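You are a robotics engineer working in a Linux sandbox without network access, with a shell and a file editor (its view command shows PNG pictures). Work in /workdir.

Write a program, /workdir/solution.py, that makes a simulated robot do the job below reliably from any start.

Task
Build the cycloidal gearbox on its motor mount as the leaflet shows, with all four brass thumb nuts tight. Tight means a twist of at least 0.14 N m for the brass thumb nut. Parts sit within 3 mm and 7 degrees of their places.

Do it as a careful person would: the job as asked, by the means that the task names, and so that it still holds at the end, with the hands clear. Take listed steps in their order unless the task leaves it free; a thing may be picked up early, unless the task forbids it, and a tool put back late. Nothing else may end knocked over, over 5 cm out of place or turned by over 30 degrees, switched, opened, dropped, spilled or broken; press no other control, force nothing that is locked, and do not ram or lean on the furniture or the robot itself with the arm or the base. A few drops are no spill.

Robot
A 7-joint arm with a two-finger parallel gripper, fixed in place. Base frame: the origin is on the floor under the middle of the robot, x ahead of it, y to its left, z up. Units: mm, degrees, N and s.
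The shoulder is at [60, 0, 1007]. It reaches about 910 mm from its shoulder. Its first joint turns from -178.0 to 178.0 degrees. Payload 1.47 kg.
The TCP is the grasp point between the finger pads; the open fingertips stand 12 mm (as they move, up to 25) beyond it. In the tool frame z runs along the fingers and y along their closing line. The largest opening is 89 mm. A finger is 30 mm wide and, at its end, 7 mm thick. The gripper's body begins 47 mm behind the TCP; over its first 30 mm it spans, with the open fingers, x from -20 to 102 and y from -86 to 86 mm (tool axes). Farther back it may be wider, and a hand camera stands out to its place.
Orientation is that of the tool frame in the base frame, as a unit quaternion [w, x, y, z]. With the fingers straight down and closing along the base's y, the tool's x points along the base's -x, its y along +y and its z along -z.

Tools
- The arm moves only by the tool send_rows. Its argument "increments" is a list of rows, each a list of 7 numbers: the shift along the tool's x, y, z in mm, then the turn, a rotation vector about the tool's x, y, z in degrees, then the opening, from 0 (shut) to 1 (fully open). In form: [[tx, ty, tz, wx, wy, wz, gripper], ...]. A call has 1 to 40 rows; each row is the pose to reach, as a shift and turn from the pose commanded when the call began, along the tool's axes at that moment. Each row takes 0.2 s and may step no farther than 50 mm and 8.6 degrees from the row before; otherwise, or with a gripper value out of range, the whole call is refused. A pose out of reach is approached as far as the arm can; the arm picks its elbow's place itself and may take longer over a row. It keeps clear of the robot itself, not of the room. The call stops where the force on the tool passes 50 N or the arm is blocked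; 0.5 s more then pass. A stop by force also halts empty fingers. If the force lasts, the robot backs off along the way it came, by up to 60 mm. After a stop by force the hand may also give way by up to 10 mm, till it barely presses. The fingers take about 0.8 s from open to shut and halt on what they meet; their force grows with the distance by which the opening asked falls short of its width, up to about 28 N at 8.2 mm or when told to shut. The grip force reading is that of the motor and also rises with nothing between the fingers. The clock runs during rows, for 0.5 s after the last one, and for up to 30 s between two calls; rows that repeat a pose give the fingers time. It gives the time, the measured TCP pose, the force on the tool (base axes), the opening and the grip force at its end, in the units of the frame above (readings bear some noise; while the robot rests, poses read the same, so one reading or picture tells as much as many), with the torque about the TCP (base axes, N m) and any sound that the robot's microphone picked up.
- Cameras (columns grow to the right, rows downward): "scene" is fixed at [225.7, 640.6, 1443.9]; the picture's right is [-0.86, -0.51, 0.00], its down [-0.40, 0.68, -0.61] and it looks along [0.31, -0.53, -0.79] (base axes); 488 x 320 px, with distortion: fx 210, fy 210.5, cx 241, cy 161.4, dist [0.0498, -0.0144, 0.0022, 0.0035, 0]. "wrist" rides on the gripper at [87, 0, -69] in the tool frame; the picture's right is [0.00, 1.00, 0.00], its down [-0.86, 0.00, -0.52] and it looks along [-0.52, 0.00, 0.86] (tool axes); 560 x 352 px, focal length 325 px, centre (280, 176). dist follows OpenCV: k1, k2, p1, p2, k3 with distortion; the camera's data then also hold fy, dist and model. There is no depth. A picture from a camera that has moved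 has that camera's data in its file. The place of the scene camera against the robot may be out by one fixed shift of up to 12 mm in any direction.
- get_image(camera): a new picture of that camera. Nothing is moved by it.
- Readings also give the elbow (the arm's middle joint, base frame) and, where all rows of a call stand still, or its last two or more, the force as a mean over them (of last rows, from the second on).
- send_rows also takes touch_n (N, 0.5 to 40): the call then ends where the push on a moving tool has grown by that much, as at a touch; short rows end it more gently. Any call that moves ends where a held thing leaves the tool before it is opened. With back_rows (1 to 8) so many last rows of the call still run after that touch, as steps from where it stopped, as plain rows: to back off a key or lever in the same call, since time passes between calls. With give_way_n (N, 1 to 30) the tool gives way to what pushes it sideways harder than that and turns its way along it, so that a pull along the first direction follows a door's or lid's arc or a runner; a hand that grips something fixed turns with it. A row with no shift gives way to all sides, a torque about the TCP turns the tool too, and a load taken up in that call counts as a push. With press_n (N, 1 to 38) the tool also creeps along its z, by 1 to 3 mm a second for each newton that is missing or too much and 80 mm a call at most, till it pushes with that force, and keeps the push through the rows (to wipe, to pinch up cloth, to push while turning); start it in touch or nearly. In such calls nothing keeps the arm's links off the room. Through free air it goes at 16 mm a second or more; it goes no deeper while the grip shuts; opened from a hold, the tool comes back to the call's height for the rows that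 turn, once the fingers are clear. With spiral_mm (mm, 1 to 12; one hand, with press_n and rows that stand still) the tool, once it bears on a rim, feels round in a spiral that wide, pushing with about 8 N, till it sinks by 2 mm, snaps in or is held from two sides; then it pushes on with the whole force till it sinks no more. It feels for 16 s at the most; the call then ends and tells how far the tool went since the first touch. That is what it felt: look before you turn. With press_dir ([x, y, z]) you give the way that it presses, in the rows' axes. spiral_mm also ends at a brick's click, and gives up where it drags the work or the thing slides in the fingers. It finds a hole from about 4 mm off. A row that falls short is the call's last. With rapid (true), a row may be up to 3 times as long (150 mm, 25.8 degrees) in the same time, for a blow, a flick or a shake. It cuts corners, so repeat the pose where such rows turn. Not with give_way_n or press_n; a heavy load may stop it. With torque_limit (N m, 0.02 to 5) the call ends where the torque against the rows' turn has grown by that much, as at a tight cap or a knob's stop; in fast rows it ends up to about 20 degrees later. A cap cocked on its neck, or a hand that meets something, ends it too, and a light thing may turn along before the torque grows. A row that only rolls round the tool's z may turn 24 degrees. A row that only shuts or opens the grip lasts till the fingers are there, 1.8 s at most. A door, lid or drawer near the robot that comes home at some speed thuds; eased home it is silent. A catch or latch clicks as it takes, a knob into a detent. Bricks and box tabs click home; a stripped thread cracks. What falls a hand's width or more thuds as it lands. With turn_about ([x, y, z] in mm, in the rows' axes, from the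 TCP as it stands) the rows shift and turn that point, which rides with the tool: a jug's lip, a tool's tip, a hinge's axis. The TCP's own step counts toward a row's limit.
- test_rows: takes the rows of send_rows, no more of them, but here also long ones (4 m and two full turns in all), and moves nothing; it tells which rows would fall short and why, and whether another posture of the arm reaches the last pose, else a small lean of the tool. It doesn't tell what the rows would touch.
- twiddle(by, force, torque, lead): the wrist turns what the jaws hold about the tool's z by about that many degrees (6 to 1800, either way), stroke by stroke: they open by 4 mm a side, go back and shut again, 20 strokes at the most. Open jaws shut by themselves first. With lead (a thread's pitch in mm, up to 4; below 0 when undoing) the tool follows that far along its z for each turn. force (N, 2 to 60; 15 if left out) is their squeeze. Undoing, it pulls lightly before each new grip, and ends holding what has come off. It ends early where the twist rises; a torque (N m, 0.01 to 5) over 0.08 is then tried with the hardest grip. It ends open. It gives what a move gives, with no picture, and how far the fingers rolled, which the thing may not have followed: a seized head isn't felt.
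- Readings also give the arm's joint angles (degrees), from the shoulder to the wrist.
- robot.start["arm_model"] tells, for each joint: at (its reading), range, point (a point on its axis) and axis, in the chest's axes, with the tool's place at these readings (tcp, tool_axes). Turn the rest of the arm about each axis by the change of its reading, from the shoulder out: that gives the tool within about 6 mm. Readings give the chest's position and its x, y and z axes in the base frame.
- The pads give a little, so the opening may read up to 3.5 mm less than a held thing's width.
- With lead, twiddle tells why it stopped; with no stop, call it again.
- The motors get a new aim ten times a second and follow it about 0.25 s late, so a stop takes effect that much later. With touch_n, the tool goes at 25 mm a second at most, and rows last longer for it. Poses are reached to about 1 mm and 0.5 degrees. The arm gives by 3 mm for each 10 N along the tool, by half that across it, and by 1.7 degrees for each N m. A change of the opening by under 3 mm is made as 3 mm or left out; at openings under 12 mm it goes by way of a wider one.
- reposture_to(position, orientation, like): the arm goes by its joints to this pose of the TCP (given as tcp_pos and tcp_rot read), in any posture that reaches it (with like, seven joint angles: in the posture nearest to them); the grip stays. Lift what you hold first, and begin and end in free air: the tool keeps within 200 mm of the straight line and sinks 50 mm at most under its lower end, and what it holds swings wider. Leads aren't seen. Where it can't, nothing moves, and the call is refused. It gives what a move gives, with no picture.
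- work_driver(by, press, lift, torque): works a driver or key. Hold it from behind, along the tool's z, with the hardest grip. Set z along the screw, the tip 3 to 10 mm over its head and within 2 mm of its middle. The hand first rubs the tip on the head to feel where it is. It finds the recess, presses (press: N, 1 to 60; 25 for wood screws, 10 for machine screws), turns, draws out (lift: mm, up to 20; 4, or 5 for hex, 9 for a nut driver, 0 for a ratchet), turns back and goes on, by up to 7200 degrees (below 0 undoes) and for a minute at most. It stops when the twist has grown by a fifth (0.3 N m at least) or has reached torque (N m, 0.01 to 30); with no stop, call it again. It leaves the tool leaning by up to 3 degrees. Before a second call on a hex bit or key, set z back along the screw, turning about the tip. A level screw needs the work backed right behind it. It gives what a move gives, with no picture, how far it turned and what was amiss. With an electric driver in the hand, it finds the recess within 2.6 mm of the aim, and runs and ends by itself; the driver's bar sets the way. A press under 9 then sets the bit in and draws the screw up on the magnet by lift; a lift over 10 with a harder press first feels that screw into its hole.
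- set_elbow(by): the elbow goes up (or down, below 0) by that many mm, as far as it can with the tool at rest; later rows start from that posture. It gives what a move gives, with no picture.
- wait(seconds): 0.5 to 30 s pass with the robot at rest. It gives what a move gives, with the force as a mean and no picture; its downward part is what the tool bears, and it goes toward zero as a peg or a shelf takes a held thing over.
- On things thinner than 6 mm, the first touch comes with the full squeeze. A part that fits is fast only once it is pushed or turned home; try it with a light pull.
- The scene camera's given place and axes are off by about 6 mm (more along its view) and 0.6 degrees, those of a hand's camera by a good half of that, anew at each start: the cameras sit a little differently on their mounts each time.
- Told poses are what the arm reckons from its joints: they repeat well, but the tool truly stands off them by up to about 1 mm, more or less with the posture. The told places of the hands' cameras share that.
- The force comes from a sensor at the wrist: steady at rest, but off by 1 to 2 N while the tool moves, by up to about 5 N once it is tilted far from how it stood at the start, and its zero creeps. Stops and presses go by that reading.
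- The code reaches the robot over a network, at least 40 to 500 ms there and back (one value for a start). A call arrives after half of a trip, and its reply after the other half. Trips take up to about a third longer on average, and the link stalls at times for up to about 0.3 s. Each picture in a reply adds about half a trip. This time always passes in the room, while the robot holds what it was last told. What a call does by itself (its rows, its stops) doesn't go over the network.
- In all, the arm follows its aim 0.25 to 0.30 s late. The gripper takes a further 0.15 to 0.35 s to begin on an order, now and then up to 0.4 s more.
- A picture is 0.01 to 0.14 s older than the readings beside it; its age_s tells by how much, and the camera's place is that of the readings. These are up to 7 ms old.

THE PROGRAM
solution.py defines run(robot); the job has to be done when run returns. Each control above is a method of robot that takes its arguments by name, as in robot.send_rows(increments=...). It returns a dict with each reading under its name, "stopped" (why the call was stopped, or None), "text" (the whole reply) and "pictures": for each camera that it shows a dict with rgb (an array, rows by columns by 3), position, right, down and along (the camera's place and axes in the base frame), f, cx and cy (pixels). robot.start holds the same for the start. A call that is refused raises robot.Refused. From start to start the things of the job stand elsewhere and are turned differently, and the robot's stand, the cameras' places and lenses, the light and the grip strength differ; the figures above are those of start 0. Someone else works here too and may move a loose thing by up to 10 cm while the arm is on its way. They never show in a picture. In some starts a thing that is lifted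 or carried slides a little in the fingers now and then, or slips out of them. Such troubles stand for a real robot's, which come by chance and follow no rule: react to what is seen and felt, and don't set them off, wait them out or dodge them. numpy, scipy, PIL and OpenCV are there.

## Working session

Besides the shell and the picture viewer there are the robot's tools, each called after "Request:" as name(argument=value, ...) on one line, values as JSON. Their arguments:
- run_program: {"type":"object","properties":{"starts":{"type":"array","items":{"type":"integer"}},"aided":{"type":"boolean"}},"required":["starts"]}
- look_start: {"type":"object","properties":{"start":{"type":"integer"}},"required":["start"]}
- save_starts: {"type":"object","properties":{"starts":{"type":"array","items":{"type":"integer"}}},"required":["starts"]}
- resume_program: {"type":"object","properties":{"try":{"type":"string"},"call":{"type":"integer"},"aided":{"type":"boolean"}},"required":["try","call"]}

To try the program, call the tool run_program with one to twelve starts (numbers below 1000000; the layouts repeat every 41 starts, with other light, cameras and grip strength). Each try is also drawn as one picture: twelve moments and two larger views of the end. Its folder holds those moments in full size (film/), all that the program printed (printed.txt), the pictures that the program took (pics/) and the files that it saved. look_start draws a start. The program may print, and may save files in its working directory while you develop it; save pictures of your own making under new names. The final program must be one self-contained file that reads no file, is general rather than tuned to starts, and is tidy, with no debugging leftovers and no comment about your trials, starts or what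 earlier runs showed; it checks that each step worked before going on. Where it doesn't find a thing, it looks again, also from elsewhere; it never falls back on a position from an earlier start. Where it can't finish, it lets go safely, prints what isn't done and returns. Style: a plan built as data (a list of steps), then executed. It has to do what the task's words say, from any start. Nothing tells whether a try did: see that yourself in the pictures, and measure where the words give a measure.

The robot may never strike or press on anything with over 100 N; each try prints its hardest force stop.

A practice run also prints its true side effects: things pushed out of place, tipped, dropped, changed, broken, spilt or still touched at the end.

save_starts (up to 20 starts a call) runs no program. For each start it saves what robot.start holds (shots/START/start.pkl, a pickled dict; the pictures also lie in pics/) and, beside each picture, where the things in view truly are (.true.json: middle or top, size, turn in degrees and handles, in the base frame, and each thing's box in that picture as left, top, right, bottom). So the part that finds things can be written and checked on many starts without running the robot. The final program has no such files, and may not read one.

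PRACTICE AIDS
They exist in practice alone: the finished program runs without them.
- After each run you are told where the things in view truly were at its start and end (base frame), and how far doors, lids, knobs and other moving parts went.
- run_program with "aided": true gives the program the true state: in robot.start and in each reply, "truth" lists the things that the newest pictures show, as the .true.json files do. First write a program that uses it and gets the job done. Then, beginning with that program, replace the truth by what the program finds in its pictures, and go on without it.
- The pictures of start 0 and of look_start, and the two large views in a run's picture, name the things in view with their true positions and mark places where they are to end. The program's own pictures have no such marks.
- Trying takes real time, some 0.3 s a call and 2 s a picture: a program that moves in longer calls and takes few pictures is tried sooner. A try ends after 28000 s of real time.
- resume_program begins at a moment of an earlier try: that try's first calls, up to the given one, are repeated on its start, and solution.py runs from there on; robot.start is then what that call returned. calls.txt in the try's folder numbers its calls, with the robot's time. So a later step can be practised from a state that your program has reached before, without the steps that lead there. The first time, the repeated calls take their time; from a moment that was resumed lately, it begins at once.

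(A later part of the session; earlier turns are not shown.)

```bash
cd /workdir && cat build.sh && wc -l src/*.py dev/*.py && cat src/10_shapes.py src/20_vision.py
```

```text
#!/bin/bash
# build.sh [test file]: dev build of solution.py
cd /workdir; cat src/*.py $1 dev/rec.py > solution.py; cp solution.py dev/sol.py; python3 -c "import sys; sys.path.insert(0,'dev'); import sol"
   172 src/10_shapes.py
   226 src/20_vision.py
   140 src/30_arm.py
   155 src/40_bench.py
   109 src/45_grasps.py
   365 src/50_job.py
    16 dev/det.py
     9 dev/ed.py
    35 dev/explib.py
    53 dev/geo.py
    19 dev/m1.py
    35 dev/m2.py
    20 dev/plan_all.py
    18 dev/prep.py
    56 dev/rec.py
     7 dev/show.py
  1259 dev/sol.py
    36 dev/t_exp.py
    18 dev/t_probe.py
    20 dev/t_reach.py
    18 dev/t_survey.py
     6 dev/txt.py
    47 dev/util.py
  2839 total
"""Builds the cycloidal gearbox on its motor mount. Units: mm, degrees, N."""
from dataclasses import dataclass, field
from functools import lru_cache

import cv2
import numpy as np
from scipy.ndimage import binary_fill_holes, gaussian_filter1d, maximum_filter
from scipy.optimize import least_squares
from scipy.spatial.transform import Rotation


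class Trouble(Exception):
    """A step did not work; the message says what was seen or felt."""


# ---------------------------------------------------------------- geometry
# The pose of an upright thing is [x, y, z of its foot, yaw]. An outline is an
# array of rows [point, normal]; the normal points away from the face it bounds.

UP = np.array([0.0, 0.0, 1.0])


def polar(radius, angle, z=0.0):
    return np.array([radius * np.cos(np.radians(angle)), radius * np.sin(np.radians(angle)), z])


def heading(vector):
    return float(np.degrees(np.arctan2(vector[1], vector[0])))


def wrap(angle, period=360.0):
    return (angle + period / 2) % period - period / 2


def apart(a, b):
    """Distance as seen from above."""
    return float(np.hypot(a[0] - b[0], a[1] - b[1]))


def spin(angle):
    c, s, _ = polar(1, angle)
    return np.array([[c, -s, 0], [s, c, 0], [0, 0, 1]])


def placed(rows, pose):
    """Points, or an outline, taken from a thing's own frame to the base frame."""
    rows, turn = np.asarray(rows, float), spin(pose[3]).T
    points = rows[..., :3] @ turn + pose[:3]
    return points if rows.shape[-1] == 3 else np.hstack([points, rows[:, 3:] @ turn])


def rim(radius, centre, count=40, start=0.0, end=360.0):
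    angles = start + (np.arange(count) + 0.5) * (end - start) / count
    return np.array([[*(polar(radius, a) + centre), *polar(1, a)] for a in angles])


def hollow(outline):
    return outline * [1, 1, 1, -1, -1, -1]


def holes(number, circle, radius, z, first=0.0):
    return np.vstack([hollow(rim(radius, polar(circle, first + 360 * k / number, z), 14))
                      for k in range(number)])


def side(distance, half, z, angle=0.0, count=16):
    rows = [[distance, y, z, 1, 0, 0] for y in np.linspace(-half, half, count)]
    return placed(rows, [0, 0, 0, angle])


def dee(radius, flat, x, z):
    """A circle round (x, 0) with a flat toward +x."""
    cut = np.degrees(np.arccos(flat / radius))
    return np.vstack([rim(radius, [x, 0, z], 24, cut + 8, 352 - cut),
                      side(x + flat, 0.75 * polar(radius, cut)[1], z, count=12)])


def lobes(valley, z):
    a = np.linspace(0, 2 * np.pi, 98, endpoint=False)
    radius = 27.85 - 1.8 * np.cos(7 * a) - 0.19 * np.cos(14 * a)
    points = np.stack([radius * np.cos(a), radius * np.sin(a), np.full_like(a, z)], 1)
    normals = np.cross(np.roll(points, -1, 0) - np.roll(points, 1, 0), UP)
    normals /= np.linalg.norm(normals, axis=1, keepdims=True)
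    return placed(np.hstack([points, normals]), [0, 0, 0, valley])


# ---------------------------------------------------------------- the kit

BENCH_Z = 740.0          # height of the bench top
PLATE = 60.0             # heights on the mount, from its foot
WASHER = PLATE + 1.8
SHAFT_TOP = PLATE + 25.5
POST_TOP = PLATE + 28.2
STUD_TOP = PLATE + 46.3
THROW = 1.8              # eccentricity of the cams
PIN_CIRCLE = 32.0
STUD_CIRCLE = 40.0 * 2 ** 0.5


@dataclass(eq=False)
class Kind:
    name: str
    outline: np.ndarray   # edges of its upper faces, the main face first
    shade: tuple          # mix of R, G, B and greenness in which those faces stand out bright
    hues: tuple           # range of the main face's hue, None for grey
    period: float         # turn after which it looks the same, 0 if round
    half: tuple           # half length, half width and corner radius from above
    height: float
    width: float = 0.0    # between the fingers
    tips: float = 2.5     # height of the fingertips over its foot, when gripped
    ledge: float = 0.0    # height of its wide part, where it is gripped above that
    upright: object = None   # for a part on its side: the kind that it is

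    @property
    def face(self):
        return self.outline[np.abs(self.outline[:, 2] - self.outline[0, 2]) < 2.5]


def cam_outline(offset):
    return np.vstack([rim(7.6, 9 * UP), hollow(dee(4.6, 3.4, offset, 9))])


def ring_outline(outer, inner, z):
    return np.vstack([rim(outer, z * UP), hollow(rim(inner, z * UP, 28))])


def disc_outline(valley):
    return np.vstack([lobes(valley, 9), holes(7, 19, 4.3, 9), hollow(rim(12.3, 9 * UP))])


def square(half, z):
    return np.vstack([side(50, half, z, 90 * k) for k in range(4)])


RED_CAM = Kind("red cam", cam_outline(-THROW), (1, -0.3, 0), (-20, 20), 360, (8, 8, 8), 9, 16)
BLUE_CAM = Kind("blue cam", cam_outline(THROW), (0, -0.3, 1), (200, 250), 360, (8, 8, 8), 9, 16)
BUSH = Kind("bronze bush", ring_outline(11.5, 8.8, 9), (1, 0, -0.3), (25, 75), 0,
            (12, 12, 12), 9, 24)
NUT = Kind("thumb nut", ring_outline(9.3, 3.7, 14), (1, 0, -0.3), (33, 80), 0,
           (10, 10, 10), 14, 20, 3.5)
ORANGE_DISC = Kind("orange disc", disc_outline(0), (1, 0, -0.3), (8, 34), 360 / 7,
                   (30, 30, 30), 9, 56.6)
TEAL_DISC = Kind("teal disc", disc_outline(180), (-0.8, 0.3, 1), (160, 195), 360 / 7,
                 (30, 30, 30), 9, 56.6)
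FLANGE = Kind("output flange", np.vstack([rim(25, 23.5 * UP, 60), rim(11.6, 52 * UP)]),
              (0, -0.3, 0, -250), None, 360 / 7, (25, 25, 25), 52, 24, 38, 23.5)
COVER = Kind("cover", np.vstack([square(40, 9), holes(8, PIN_CIRCLE, 4.6, 9),
                                 holes(4, STUD_CIRCLE, 3.4, 9, 45), ring_outline(20.4, 12.6, 23.7)]),
             (0.6, -0.3, 0.7), None, 90, (50, 50, 6), 24, 42, 12.5, 10)
PIN = Kind("ring pin", rim(3.0, 46 * UP, 20), (-0.3, 0, 1), None, 0, (4, 4, 4), 46, 8, 33)
RACK = Kind("pin rack", np.vstack([side(62, 25, 20, a, 12) for a in (0, 180)]
                                  + [side(32, 54, 20, a, 24) for a in (90, 270)]),
            (1.3, -0.5, -0.2), (15, 65), 180, (62, 32, 4), 20)
MOUNT = Kind("motor mount", np.vstack([square(27, PLATE), holes(8, PIN_CIRCLE, 4.3, PLATE),
                                       hollow(rim(23, WASHER * UP, 48))]),
             (0.6, -0.3, 0.7), None, 90, (50, 50, 6), STUD_TOP)
RACK_HOLES = np.array([[x, y, 5.0] for y in (-16, 16) for x in (-45, -15, 15, 45)])
LEAFLET_HALF, LEAFLET_DEPTH, LEAFLET_HEIGHT = 210.0, 193.0, 265.0


def on_its_side(kind):
    along, across = kind.height / 2, kind.width / 2
    outline = np.vstack([side(along, across / 2, across, a, 6) for a in (0, 180)]
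                        + [side(across, along - 1.5, across, a, int(along) + 4) for a in (90, 270)])
    return Kind(kind.name, outline, (0, 0, 0, -250), kind.hues, 180, (along, across, 0),
                kind.width, kind.width, 1.5, upright=kind)


FALLEN = {kind: on_its_side(kind) for kind in (RED_CAM, BLUE_CAM, BUSH, NUT, PIN)}
DISCS = ORANGE_DISC, TEAL_DISC


# ---------------------------------------------------------------- seeing

CAMERA_AT = np.array([87.0, 0.0, -69.0])                       # in the tool frame
CAMERA_AXES = np.array([[0, 1, 0], [-0.8562, 0, -0.5167], [-0.5167, 0, 0.8562]]).T
MAT_COLOUR = np.array([0.76, 1.0, 0.84])
# What may be amiss with the hand camera: shift, turn, focal length (%), distortion (%).
LENS_SPREAD = np.array([3.0, 3.0, 3.0, 0.5, 0.5, 0.5, 1.5, 2.0])


def tip_reach(width):
    """How far the fingertips stand beyond the TCP at an opening."""
    return float(np.sqrt(55 ** 2 - (width / 2 - 9) ** 2) - 29.9)


def greenness(rgb):
    return np.log((rgb[..., 1] + 4) / (0.7 * rgb[..., 0] + 0.3 * rgb[..., 2] + 4))


class View:
    """A picture with its camera. Pixels that show the fingers are left out."""

    def __init__(self, picture, lens=np.zeros(8), width=None):
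        self.rgb = np.asarray(picture["rgb"], np.float32)
        axes = np.array([picture["right"], picture["down"], picture["along"]], float).T
        self.told = np.array(picture["position"], float), Rotation.from_matrix(axes).as_matrix(), picture["f"]
        self.middle = np.array([picture["cx"], picture["cy"]]) - 0.5
        self.correct(lens)
        self.clear = np.zeros(self.rgb.shape[:2], np.float32)
        self.clear[2:-2, 2:-2] = 1
        if width is not None:
            tool = self.told[1] @ CAMERA_AXES.T
            for way in (-1, 1):
                finger = [[x, way * (width / 2 + y), tip_reach(width) - back]
                          for x in (-15, 15) for y, back in ((1, 0), (8, 0), (1, 60), (22, 60))]
                self.hide((np.array(finger) - CAMERA_AT) @ tool.T + self.told[0])

    def correct(self, lens):
        place, axes, focal = self.told
        self.place = place + axes @ lens[:3]
        self.axes = axes @ Rotation.from_rotvec(lens[3:6], degrees=True).as_matrix()
        self.focal, self.bulge = focal * (1 + lens[6] / 100), lens[7] / 100

    def hide(self, points):
        """Leaves out what lies behind the hull of these points."""
        cv2.fillConvexPoly(self.clear, cv2.convexHull(self.project(points).round().astype(np.int32)), 0)

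    def project(self, points):
        local = (points - self.place) @ self.axes
        flat = np.clip(local[..., :2] / np.maximum(local[..., 2:], 1.0), -2, 2)
        return flat * self.focal * (1 + self.bulge * (flat ** 2).sum(-1, keepdims=True)) + self.middle

    def sample(self, image, points, smooth=cv2.INTER_LINEAR):
        pixels = self.project(points if points.ndim == 3 else points[None]).astype(np.float32)
        values = cv2.remap(image, pixels[..., 0], pixels[..., 1], smooth)
        return values if points.ndim == 3 else values[0]

    def shows(self, points):
        return self.sample(self.clear, points) > 0.99

    def shaded(self, shade):
        return np.dstack([self.rgb, greenness(self.rgb)])[..., :len(shade)] @ np.float32(shade)

    def colour(self, points):
        """Hue and saturation at these points, with the green mat as the white balance."""
        pixels = self.rgb[::4, ::4].reshape(-1, 3)
        mat = pixels[(greenness(pixels) > 0.12) & (pixels[:, 1] > 35)]
        gain = MAT_COLOUR / np.median(mat, 0) if len(mat) > 200 else np.ones(3) / 128
        rgb = np.median(self.sample(self.rgb, points), 0) * gain
        hue, saturation, _ = cv2.cvtColor(np.float32([[rgb]]), cv2.COLOR_RGB2HSV)[0, 0]
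        return float(hue), float(saturation)


def level_grid(centre, span, step, z):
    ticks = np.arange(-round(span / step), round(span / step) + 1) * step
    x, y = np.meshgrid(ticks + centre[0], ticks + centre[1])
    return np.stack([x, y, np.full_like(x, z)], -1)


def match(view, kind, near, span, step, yaws=None):
    """Slides a kind's outline over the picture; gives (score, pose), the best first."""
    face = kind.face
    size = np.hypot(face[:, 0], face[:, 1]).max()
    if yaws is None:
        yaws = np.arange(0, kind.period, step * (30 if size < 10 else 100 / size)) if kind.period else [0]
    grid = level_grid(near, span + size + 2 * step, step, near[2] + face[0, 2])
    image = cv2.GaussianBlur(view.sample(view.shaded(kind.shade), grid), (0, 0), 0.8)
    slope_y, slope_x = np.gradient(image)
    seen = cv2.erode(view.shows(grid).astype(np.float32), np.ones((5, 5)))
    weight = seen / (np.hypot(slope_x, slope_y) + 4.0)
    reach = int(size / step) + 2
    best, best_yaw = np.full(image.shape, -1.0), np.zeros(image.shape)
    for yaw in yaws:
        rows = placed(face, [0, 0, 0, yaw])
        column, line = (np.round(rows[:, :2] / step).astype(int) + reach).T
        score = 0
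        for slope, normal in ((slope_x, rows[:, 3]), (slope_y, rows[:, 4])):
            kernel = np.zeros((2 * reach + 1,) * 2, np.float32)
            np.add.at(kernel, (line, column), -normal / len(rows))
            score = score + cv2.filter2D(slope * weight, -1, kernel, borderType=cv2.BORDER_CONSTANT)
        best_yaw[score > best] = yaw
        best = np.maximum(best, score)
    inside = np.abs(grid[..., :2] - near[:2]).max(-1) <= span
    peaks = np.argwhere((best == maximum_filter(best, reach)) & (best > 0.2) & inside)
    found = [(best[i, j], np.array([*grid[i, j, :2], near[2], best_yaw[i, j]])) for i, j in peaks]
    return sorted(found, key=lambda hit: -hit[0])


def has_colour(view, kind, pose):
    rows = placed(kind.face, pose)
    points = rows[:, :3] - (1.2 if kind.half[0] < 15 else 2.0) * rows[:, 3:]
    points = points[view.shows(points)]
    if len(points) < len(rows) / 3:
        return False
    hue, saturation = view.colour(points)
    if kind.hues is None:
        return saturation < 0.3 and not (90 < hue < 170 and saturation > 0.15)
    return (hue - kind.hues[0]) % 360 <= kind.hues[1] - kind.hues[0] and saturation > 0.15


def find_edges(view, image, rows, window):
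    """For each outline point: the pixel where the face ends, the edge's normal, and if it is there."""
    step = min(0.1, window / 10) if window < 2.5 else window / 25
    offsets = np.arange(-window - 3 * step, window + 3.5 * step, step)
    lines = rows[:, None, :3] + rows[:, None, 3:] * offsets[None, :, None]
    fall = -gaussian_filter1d(view.sample(image, lines, cv2.INTER_CUBIC), 0.2 / step, 1, order=1) / step
    at = fall.argmax(1)
    points = rows[:, :3] + rows[:, 3:] * offsets[at][:, None]
    pixel_size = np.linalg.norm(points - view.place, axis=1) / view.focal
    there = (at > 2) & (at < len(offsets) - 3) & (fall.max(1) * pixel_size > 4) & view.shows(points)
    pixels = view.project(points)
    along = view.project(points + 0.1 * np.cross(UP, rows[:, 3:])) - pixels
    along /= np.linalg.norm(along, axis=1, keepdims=True) + 1e-9
    return pixels, along[:, ::-1] * [1, -1], there


def fit(views, shade, model, guess, spread, windows=(2.0, 1.0, 0.8)):
    """Adjusts the numbers of a model till its outline lies on the edges in the views.

    Gives the numbers and the share of the outline in view that lies on an edge."""
    guess, spread = np.array(guess, float), np.array(spread, float)
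    images = [view.shaded(shade) for view in views]
    change = np.zeros(len(guess))
    for window in windows:
        rows = model(guess + change * spread)
        edges = [find_edges(view, image, rows, window) for view, image in zip(views, images)]

        def misses(trial):
            points = model(guess + trial * spread)[:, :3]
            return np.concatenate([((view.project(points) - pixels) * normals).sum(1)[there]
                                   for view, (pixels, normals, there) in zip(views, edges)])

        def softened(trial):
            miss, scale = misses(trial), max(0.4, window / 2)
            return np.concatenate([np.sign(miss) * scale * np.sqrt(np.log1p((miss / scale) ** 2)), trial])

        change = least_squares(softened, change, max_nfev=15).x
    on_edge = (np.abs(misses(change)) < 1.0).sum()
    in_view = sum(view.shows(rows[:, :3]).sum() for view in views)
    return guess + change * spread, on_edge / max(in_view, len(rows) * len(views) / 2)


def refine(views, kind, pose, rise=0.01, windows=(2.0, 1.0, 0.8)):
    """Fits the pose of a thing; rise is how unsure its height is."""
    return fit(views, kind.shade, lambda trial: placed(kind.outline, trial), pose,
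               [5, 5, rise, 20 if kind.period else 0.01], windows)


def spot(view, kind, near, span, step, least=0.4):
    """The things of a kind that a view shows round a place, as (score, pose), the best first."""
    return [(score, pose) for score, pose in match(view, kind, np.asarray(near, float), span, step)[:12]
            if score > least and has_colour(view, kind, pose)]


def mat_bearing(picture):
    """In which direction the green mat lies from the shoulder."""
    view = View(picture)
    grid = level_grid(SHOULDER, 800, 8, BENCH_Z)
    rgb = cv2.GaussianBlur(view.sample(view.rgb, grid), (0, 0), 1.5)
    usable = view.shows(grid) & (np.linalg.norm(grid[..., :2] - SHOULDER[:2], axis=-1) < 800)
    green = greenness(rgb)
    mat = usable & (green > np.mean(np.percentile(green[usable], [20, 95])))
    count, labels, sizes, _ = cv2.connectedComponentsWithStats(mat.astype(np.uint8))
    if count < 2:
        return 0.0
    return heading(grid[labels == 1 + sizes[1:, cv2.CC_STAT_AREA].argmax()].mean(0) - SHOULDER)


def calibrate(views, mount):
    """Finds the hand camera's errors and the mount's pose from views all round the mount."""
    def model(numbers):
        for view in views:
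            view.correct(numbers[:8])
        return placed(MOUNT.outline, numbers[8:])

    targets = []
    for view in views:
        hits = match(view, MOUNT, mount, 14, 0.8, mount[3] + np.arange(-4, 5, 2))
        if not hits:
            raise Trouble("the mount is missing in a close view")
        pose, _ = refine([view], MOUNT, hits[0][1], 8, (3.0, 1.5, 1.0))
        targets.append(view.project(placed(MOUNT.outline, pose)[::8, :3]))
    guess, spread = np.r_[np.zeros(8), mount], np.r_[LENS_SPREAD, 20, 20, 0.15, 10]

    def misses(change):
        points = model(guess + change * spread)[::8, :3]
        return np.concatenate([(view.project(points) - target).ravel()
                               for view, target in zip(views, targets)] + [change])

    rough = guess + least_squares(misses, np.zeros(12), loss="soft_l1").x * spread
    numbers, share = fit(views, MOUNT.shade, model, rough, spread, (1.2, 1.0))
    if share < 0.6:
        raise Trouble("the close views of the mount do not agree")
    return numbers[:8], numbers[8:]


def shaft_flat(view, mount):
    """The yaw of the flat on the motor shaft: on that side its bright end is cut away."""
    mount, _ = refine([view], MOUNT, mount, windows=(1.0,))
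    edge = [[2.7, y, SHAFT_TOP - 0.8] for y in (-1, 0, 1)]
    sides = sorted((view.sample(view.rgb, placed(edge, [*mount[:3], yaw])).mean(), yaw)
                   for yaw in mount[3] + np.arange(0, 360, 90))
    if sides[0][0] > 0.8 * sides[1][0]:
        raise Trouble("the flat of the motor shaft is not seen")
    return sides[0][1]
```

```bash
cd /workdir && cat src/30_arm.py src/40_bench.py src/45_grasps.py
```

```text
# ---------------------------------------------------------------- moving
# The tool's attitude is a yaw, the heading in which its camera looks, and a tilt,
# which swings the fingers toward that heading. Yaws are not wrapped: they follow joint 7.

SHOULDER = np.array([60.0, 0.0, 1007.0])
FULL_OPENING = 88.8
WRIST_REACH = 646.0


def attitude(yaw, tilt=0.0):
    return Rotation.from_euler("ZY", [yaw, 180 - tilt], degrees=True).as_matrix()


def easy_yaw(point):
    """The yaw at which joint 7 stands in the middle of its range."""
    return heading(np.asarray(point)[:2] - SHOULDER[:2]) + 180


def in_reach(point, yaw, tilt, spare=6.0):
    along = attitude(yaw, tilt)[:, 2]
    flange = point - 246.8 * along - SHOULDER
    outward = flange - (flange @ along) * along
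    wrist = flange - 76 * outward / np.linalg.norm(outward)
    return 130 < np.linalg.norm(wrist) < WRIST_REACH - spare and abs(yaw - easy_yaw(point)) < 168


class Hand:
    """The arm and its gripper, with their latest readings."""

    def __init__(self, robot):
        self.robot = robot
        self.lens = np.zeros(8)
        self.note(robot.start)
        self.opening = self.width

    def note(self, reply):
        w, x, y, z = reply["tcp_rot"]
        self.at = np.array(reply["tcp_pos"], float)
        self.axes = Rotation.from_quat([x, y, z, w]).as_matrix()
        self.width, self.joints = reply["width"], reply["joint angles"]
        self.force = np.array(reply["contact_force"], float)
        by_joint = easy_yaw(self.at) - self.joints[6]
        self.yaw = by_joint + wrap(heading(self.axes[:, 1]) - 90 - by_joint)
        self.tilt = float(np.degrees(np.arcsin(-self.axes[2, 0])))
        return reply

    @property
    def holding(self):
        return self.opening == 0 and self.width > 3

    def send(self, rows, **options):
        grip = float(np.clip(self.opening / FULL_OPENING, 0, 1))
        held = self.holding
        reply = self.note(self.robot.send_rows(increments=[[*map(float, row), grip] for row in rows], **options))
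        if held and not self.holding:
            raise Trouble("the fingers hold nothing")
        return reply

    def stand(self, rows, **options):
        return self.send([np.zeros(6)] * rows, **options)

    def row(self, point, axes):
        turn = Rotation.from_matrix(self.axes.T @ axes).as_rotvec(degrees=True)
        return np.r_[self.axes.T @ (point - self.at), turn]

    def move(self, point, yaw=None, tilt=None, rest=0, **options):
        """Goes straight to a pose, easing in and out, and rests there for some rows."""
        goal = np.r_[point, self.yaw if yaw is None else yaw, self.tilt if tilt is None else tilt]
        while True:
            start = np.r_[self.at, self.yaw, self.tilt]
            way = goal - start
            length = max(np.linalg.norm(way[:3]) / 45, np.linalg.norm(way[3:]) / 8, 1e-6)
            if length <= 20:
                break
            halfway = start + way / 2
            self.move(halfway[:3], *halfway[3:])
        ease = [step for step in (0.07, 0.4) if 3 * step < length]
        margin = max(ease, default=0)
        marks = np.linspace(margin, length - margin, int(np.ceil(length - 2 * margin)) + 1)[1:]
        marks = [*ease[1:], *marks, *[length - step for step in ([0] + ease)[-2::-1]]]
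        poses = [start + way * mark / length for mark in marks]
        rows = [self.row(pose[:3], attitude(*pose[3:])) for pose in poses]
        reply = self.send(rows + rows[-1:] * rest, **options)
        if "touch_n" in options and reply["stopped"]:
            return False
        if reply["stopped"] or np.linalg.norm(self.at - goal[:3]) > 5 or abs(self.yaw - goal[3]) > 3:
            raise Trouble(f"the arm did not get to {goal.round()}: {reply['stopped'] or 'out of reach'}")
        return True

    def creep(self, height, touch):
        """Goes slowly up or down; tells whether it got there without a touch."""
        count = int(np.clip(abs(height) / 2.4, 1, 40))
        rows = [self.row(self.at + height * (k + 1) / count * UP, self.axes) for k in range(count)]
        return not self.send(rows, touch_n=touch)["stopped"]

    def press(self, force, rows, **options):
        """Presses down for a while, and then takes the strain out of the arm."""
        unloaded = self.force
        stopped = self.stand(rows, press_n=force, press_dir=[*map(float, -self.axes[2])], **options)["stopped"]
        for _ in range(0 if stopped else 5):
            load = self.force - unloaded
            if np.linalg.norm(load) < 2:
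                break
            self.send([np.r_[load @ self.axes * max(0.3, 1.2 / np.linalg.norm(load)), 0, 0, 0]] * 2)
        return stopped or ""

    def twiddle(self, **arguments):
        reply = self.note(self.robot.twiddle(**arguments))
        self.opening = self.width
        return reply

    def rise(self, z):
        if self.at[2] < z - 3:
            self.move([*self.at[:2], z])

    def square_up(self, point, yaw, tilt=0.0):
        """Goes to a pose in free air by the joints, ending with the elbow on top."""
        x, y, z, w = Rotation.from_matrix(attitude(yaw, tilt)).as_quat()
        like = [easy_yaw(point) - 180, 10, 0, 100, 0, 70, easy_yaw(point) - yaw]
        self.note(self.robot.reposture_to(position=[*map(float, point)], like=[*map(float, like)],
                                          orientation=[*map(float, (w, x, y, z))]))

    def grip(self, opening):
        self.opening = opening
        self.stand(1)

    def look(self):
        return View(self.robot.get_image(camera="wrist")["pictures"]["wrist"], self.lens, self.width)

    def look_at(self, target, distance, yaw, tilt, pixel=(0, 0)):
        """Takes a picture that shows the target so many pixels off its middle."""
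        self.move(viewpoint(target, distance, yaw, tilt, pixel), yaw, tilt, rest=3)
        return self.look()


def viewpoint(target, distance, yaw, tilt, pixel=(0, 0)):
    ray = CAMERA_AXES @ np.r_[pixel, 325.0]
    return np.asarray(target[:3]) - attitude(yaw, tilt) @ (CAMERA_AT + distance * ray / np.linalg.norm(ray))


# ---------------------------------------------------------------- the bench

LOOSE = {RACK: 1, COVER: 1, ORANGE_DISC: 1, TEAL_DISC: 1, FLANGE: 1, BUSH: 2, NUT: 4,
         RED_CAM: 1, BLUE_CAM: 1, PIN: 8}
MAP_STEP = 4.0
CLEAR_SIGHT = 0.68       # score of a sighting that leaves no doubt


@dataclass(eq=False)
class Thing:
    kind: Kind
    pose: np.ndarray
    score: float = 1.0
    shunned: list = field(default_factory=list)   # tool yaws at which the hand did not get it

    @property
    def part(self):
        return self.kind.upright or self.kind


@lru_cache(maxsize=None)
def hand_points(opening):
    """Points on the hull of the fingers, the gripper and its camera, in the tool frame."""
    points = []
    for back in np.arange(0, 70, 6.0):
        thickness = min(42, 8 + max(0, back - 22))
        points += [[x, way * (opening / 2 + y), tip_reach(opening) - back]
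                   for x in np.linspace(-1, 1, 5) * (15 if back < 45 else 20)
                   for y in (1, thickness / 2, thickness) for way in (-1, 1)]
    points += [[x, y, -47] for x in (-20, 0, 20) for y in np.linspace(-1, 1, 13) * (opening / 2 + 42)]
    points += [[x, y, -47] for x in np.linspace(32, 102, 8) for y in np.linspace(-35, 35, 7)]
    points += [[40 * np.cos(a), 55 * np.sin(a), z] for a in np.linspace(0, 2 * np.pi, 28) for z in (-77, -120, -240)]
    return np.array(points)


def distance_outside(points, pose, half):
    """How far points lie outside a rounded rectangle, as seen from above."""
    over = np.abs((points - pose[:3]) @ spin(pose[3]))[..., :2] - (np.array(half[:2]) - half[2])
    return np.linalg.norm(np.maximum(over, 0), axis=-1) + np.minimum(over.max(-1), 0) - half[2]


class Bench:
    """What is known of the bench: the mat, the leaflet, the mount and the loose things."""

    def __init__(self, mount):
        self.mount = mount
        self.leaflet = None
        self.things, self.built = [], []
        self.racked = LOOSE[PIN]
        self.grid = level_grid(mount, 600, MAP_STEP, BENCH_Z)
        self.mat = np.zeros(self.grid.shape[:2], bool)
        self.seen = np.zeros(self.grid.shape[:2], bool)

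    def all(self, kind):
        return [thing for thing in self.things if thing.part is kind]

    def left(self, kind):
        return LOOSE[kind] - sum(thing.kind is kind for thing in self.built)

    def lacks(self, kind):
        return sum(thing.score > CLEAR_SIGHT for thing in self.all(kind)) < self.left(kind)

    def take_in(self, view, kinds):
        """Adds what a view shows of the mat and of loose things."""
        green, shown = greenness(cv2.blur(view.sample(view.rgb, self.grid), (2, 2))), view.shows(self.grid)
        if (green[shown] > 0.12).any():
            self.mat |= shown & (green > np.median(green[shown & (green > 0.12)]) - 0.1)
        self.seen |= shown
        middle = view.place + view.axes[:, 2] * (self.mount[2] - view.place[2]) / view.axes[2, 2]
        span = 0.85 * np.linalg.norm(middle - view.place)
        for kind in kinds:
            step = 1.0 if kind.half[1] < 15 else 1.5 if kind.half[0] < 40 else 2.0
            for score, pose in spot(view, kind, middle, span, step, 0.5):
                self.add(Thing(kind, pose, score))

    def add(self, new):
        """Keeps the clearest sightings that do not overlap, as many as the kit has."""
        if not self.on_mat(new) or distance_outside(new.pose[:3], self.mount, MOUNT.half) < new.kind.half[1]:
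            return
        kept = []
        for thing in sorted(self.things + [new], key=lambda thing: -thing.score):
            free = all(self.gap(thing, other) > -3 for other in kept)
            if free and sum(other.part is thing.part for other in kept) < self.left(thing.part):
                kept.append(thing)
        self.things = kept

    def remove(self, thing):
        self.things = [other for other in self.things if other is not thing]

    @staticmethod
    def gap(one, other):
        small, large = sorted((one, other), key=lambda thing: thing.kind.half[0])
        return distance_outside(small.pose[:3], large.pose, large.kind.half) - small.kind.half[1]

    def on_mat(self, thing):
        outside = distance_outside(self.grid, thing.pose, thing.kind.half)
        round_it = (outside > 3) & (outside < 20)
        return round_it.any() and self.mat[round_it].mean() > 0.35

    def find_leaflet(self):
        """Finds the leaflet's foot as a notch of its width in the mat."""
        evidence = np.where(self.mat, 1, np.where(self.seen, -1, 0)).astype(np.float32)
        offsets = level_grid((0, 0), LEAFLET_HALF + 50, MAP_STEP, 0)
        best = 0.55
        for yaw in np.arange(0, 360, 2.0):
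            x, y, _ = np.moveaxis(offsets @ spin(yaw), -1, 0)
            out, behind = np.abs(x) - LEAFLET_HALF, (y > 0) & (y < 28)
            areas = [(1, (out < 0) & (y < 0) & (y > -16)), (-1, (out < 0) & behind),
                     (1, (out > 0) & (out < 24) & behind), (-1, (out < 0) & (out > -24) & behind)]
            kernel = sum(sign * area / area.sum() for sign, area in areas) / 4
            score = cv2.filter2D(evidence, -1, kernel.astype(np.float32), borderType=cv2.BORDER_CONSTANT)
            if score.max() > best:
                best, self.leaflet = score.max(), np.r_[self.grid.reshape(-1, 3)[score.argmax()], yaw]

    def blocks(self, without=None):
        """Everything in the way, as (pose, half sizes, height)."""
        blocks = [(self.mount, (65, 50, 0), 6), (self.mount, MOUNT.half, PLATE), (self.mount, (4, 4, 4), SHAFT_TOP)]
        for angle in (45, 135, 225, 315):
            post = np.r_[placed(polar(STUD_CIRCLE, angle), self.mount), 0]
            blocks += [(post, (6, 6, 6), POST_TOP), (post, (3, 3, 3), STUD_TOP)]
        for thing in self.things + self.built:
            kind = thing.kind
            if thing is without:
                continue
            blocks.append((thing.pose, kind.half, kind.ledge or kind.height))
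            if kind.ledge:
                blocks.append((thing.pose, (kind.width / 2,) * 3, kind.height))
            if kind is RACK and self.racked and not (without and without.kind is PIN):
                blocks.append((thing.pose, (50, 21, 4), 51))
        return blocks

    def clearance(self, points, without=None):
        least = min(np.maximum(distance_outside(points, pose, half), points[:, 2] - pose[2] - height).min()
                    for pose, half, height in self.blocks(without))
        if self.leaflet is not None:
            x, y, z = ((points - self.leaflet[:3]) @ spin(self.leaflet[3])).T
            off_face = (z * LEAFLET_DEPTH - y * LEAFLET_HEIGHT) / np.hypot(LEAFLET_DEPTH, LEAFLET_HEIGHT)
            outside = np.maximum.reduce([off_face, np.abs(x) - LEAFLET_HALF, z - LEAFLET_HEIGHT])
            least = min(least, outside.min() - 8)
        return float(least)

    def room(self, point, yaw, tilt, opening, without=None):
        """How much air the hand has round it at a pose."""
        return self.clearance(hand_points(round(opening)) @ attitude(yaw, tilt).T + point, without)

    def free_spot(self, without=None):
        """A roomy place on the mat within easy reach."""
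        air = cv2.distanceTransform(binary_fill_holes(self.mat).astype(np.uint8), cv2.DIST_L2, 5) * MAP_STEP
        for pose, half, height in self.blocks(without):
            air = np.minimum(air, distance_outside(self.grid, pose, half) - (35 if height > 55 else 0))
        reach = np.linalg.norm(self.grid[..., :2] - SHOULDER[:2], axis=-1)
        merit = np.minimum(air, 75) - np.maximum(np.abs(reach - 495) - 70, 0) - np.abs(reach - 495) / 50
        return self.grid.reshape(-1, 3)[merit.argmax()]


# ---------------------------------------------------------------- grasps

APPROACH = 60.0          # the last of the way down is felt for
FINGER_HALF = 15.0


@dataclass(eq=False)
class Seat:
    kind: Kind
    at: np.ndarray        # where the part's foot ends, in the mount's frame
    entry: float          # height at which its foot first meets what guides it
    twists: tuple = (0,)  # turns at which it is offered

    def pose(self, mount):
        return np.r_[placed(self.at, mount), mount[3]]


@dataclass
class Grasp:
    thing: Thing
    yaw: float
    tilt: float
    offset: np.ndarray    # the thing's foot in the tool frame
    twist: float          # the thing's yaw less the tool's
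    opening: float
    righting: float = 0.0    # change of tilt that stands a fallen thing up
    direct: bool = False     # whether the thing can go to its seat as it is held

    def point(self, pose, yaw, tilt=None):
        """Where the TCP stands when the thing is at a pose."""
        return pose[:3] - attitude(yaw, self.tilt if tilt is None else tilt) @ self.offset


def grasp_of(thing, yaw, tilt, slack, righting=0.0):
    """A leaning hand takes a low thing with the lower corners of its fingers."""
    kind, axes = thing.kind, attitude(yaw, tilt)
    lean = max(abs(axes[2, 0]), 1e-6)
    aside, ahead = np.sign(tilt) * max(0.0, FINGER_HALF - (kind.tips - kind.ledge - 1) / lean), 0.0
    if kind in DISCS and tilt:
        ahead = -max(placed(kind.outline, [0, 0, 0, thing.pose[3] - yaw]), key=lambda row: row[1])[0]
    elif righting:
        ahead = 13.0 if tilt else FINGER_HALF + 1 - kind.half[0]
    offset = [aside, 0, tip_reach(kind.width)] + polar(ahead, yaw, -kind.tips) @ axes
    return Grasp(thing, yaw, tilt, offset, thing.pose[3] - yaw, kind.width + slack, righting)


def yaws_round(middle, first, period, span):
    return np.arange(middle - span + (first - middle + span) % period, middle + span, period)


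def seating(bench, seat, grasp):
    """The merit of the best tool yaw at which a thing held so goes to its seat, and that yaw."""
    kind, goal = seat.kind, seat.pose(bench.mount)
    middle, choices = easy_yaw(goal), []
    for yaw in yaws_round(middle, goal[3] - (grasp.twist if kind.period else 0), kind.period or 45, 150):
        point = grasp.point(goal, yaw)
        if in_reach(point + 20 * UP, yaw, grasp.tilt, spare=0):
            room = bench.room(point, yaw, grasp.tilt, kind.width + 6)
            if room > 0.5:
                choices.append((min(room, 4) - ((yaw - middle) / 90) ** 2, yaw))
    return max(choices, default=None)


def ways_to_take(thing):
    """All grasps of a thing that are in reach, each with the least lean that gets there."""
    kind, middle = thing.kind, easy_yaw(thing.pose)
    leaning = [(tilt, 0) for tilt in range(0, -50, -5)]
    if kind.upright:
        families = [(0, 180, leaning), (0, 180, [(28, -90) if thing.part is PIN else (0, -60)])]
    elif kind in DISCS:
        families = [(90, 180 / 7, leaning[:1]), (0, 180 / 7, leaning[2:])]
    else:
        families = [(0, 10, leaning)]
    for first, period, leans in families:
        for yaw in yaws_round(middle, thing.pose[3] + first, period, 162):
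            for tilt, righting in leans:
                point = grasp_of(thing, yaw, tilt, 0, righting).point(thing.pose, yaw)
                if in_reach(point, yaw, tilt) and in_reach(point + APPROACH * UP, yaw, tilt):
                    yield from (grasp_of(thing, yaw, tilt, slack, righting) for slack in (14, 7))
                    break


def plan_grasp(bench, thing, seat):
    """The roomiest easy grasp; one that also serves at the seat is preferred."""
    choices = []
    for grasp in ways_to_take(thing):
        room = bench.room(grasp.point(thing.pose, grasp.yaw), grasp.yaw, grasp.tilt, grasp.opening, thing)
        merit = min(room, 12) / 2 - 8 * max(0, 3 - room) + (grasp.opening - thing.kind.width) / 2
        merit -= ((grasp.yaw - easy_yaw(thing.pose)) / 90) ** 2 + abs(grasp.tilt) / 5 - 25 * bool(grasp.righting)
        merit -= sum(10 * np.exp(-((grasp.yaw - yaw) / 40) ** 2) for yaw in thing.shunned)
        if room > -4:
            choices.append((merit, grasp))
    best = -np.inf, None
    for merit, grasp in sorted(choices, key=lambda choice: -choice[0]):
        if merit + 24 > best[0] and not thing.kind.upright and grasp.tilt >= (-15 if thing.kind is PIN else 0):
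            seated = seating(bench, seat, grasp)
            grasp.direct, merit = bool(seated), merit + (20 + seated[0] if seated else 0)
        best = max(best, (merit, grasp), key=lambda choice: choice[0])
    if best[1] is None:
        raise Trouble(f"the hand cannot get at the {thing.kind.name}")
    return best[1]


def drawn_in(point, yaw, tilt):
    """The point, or else the nearest one toward the shoulder that is in reach."""
    points = (point + polar(way, easy_yaw(point)) for way in range(0, 300, 5))
    return next((point for point in points if in_reach(point, yaw, tilt)), point)
```

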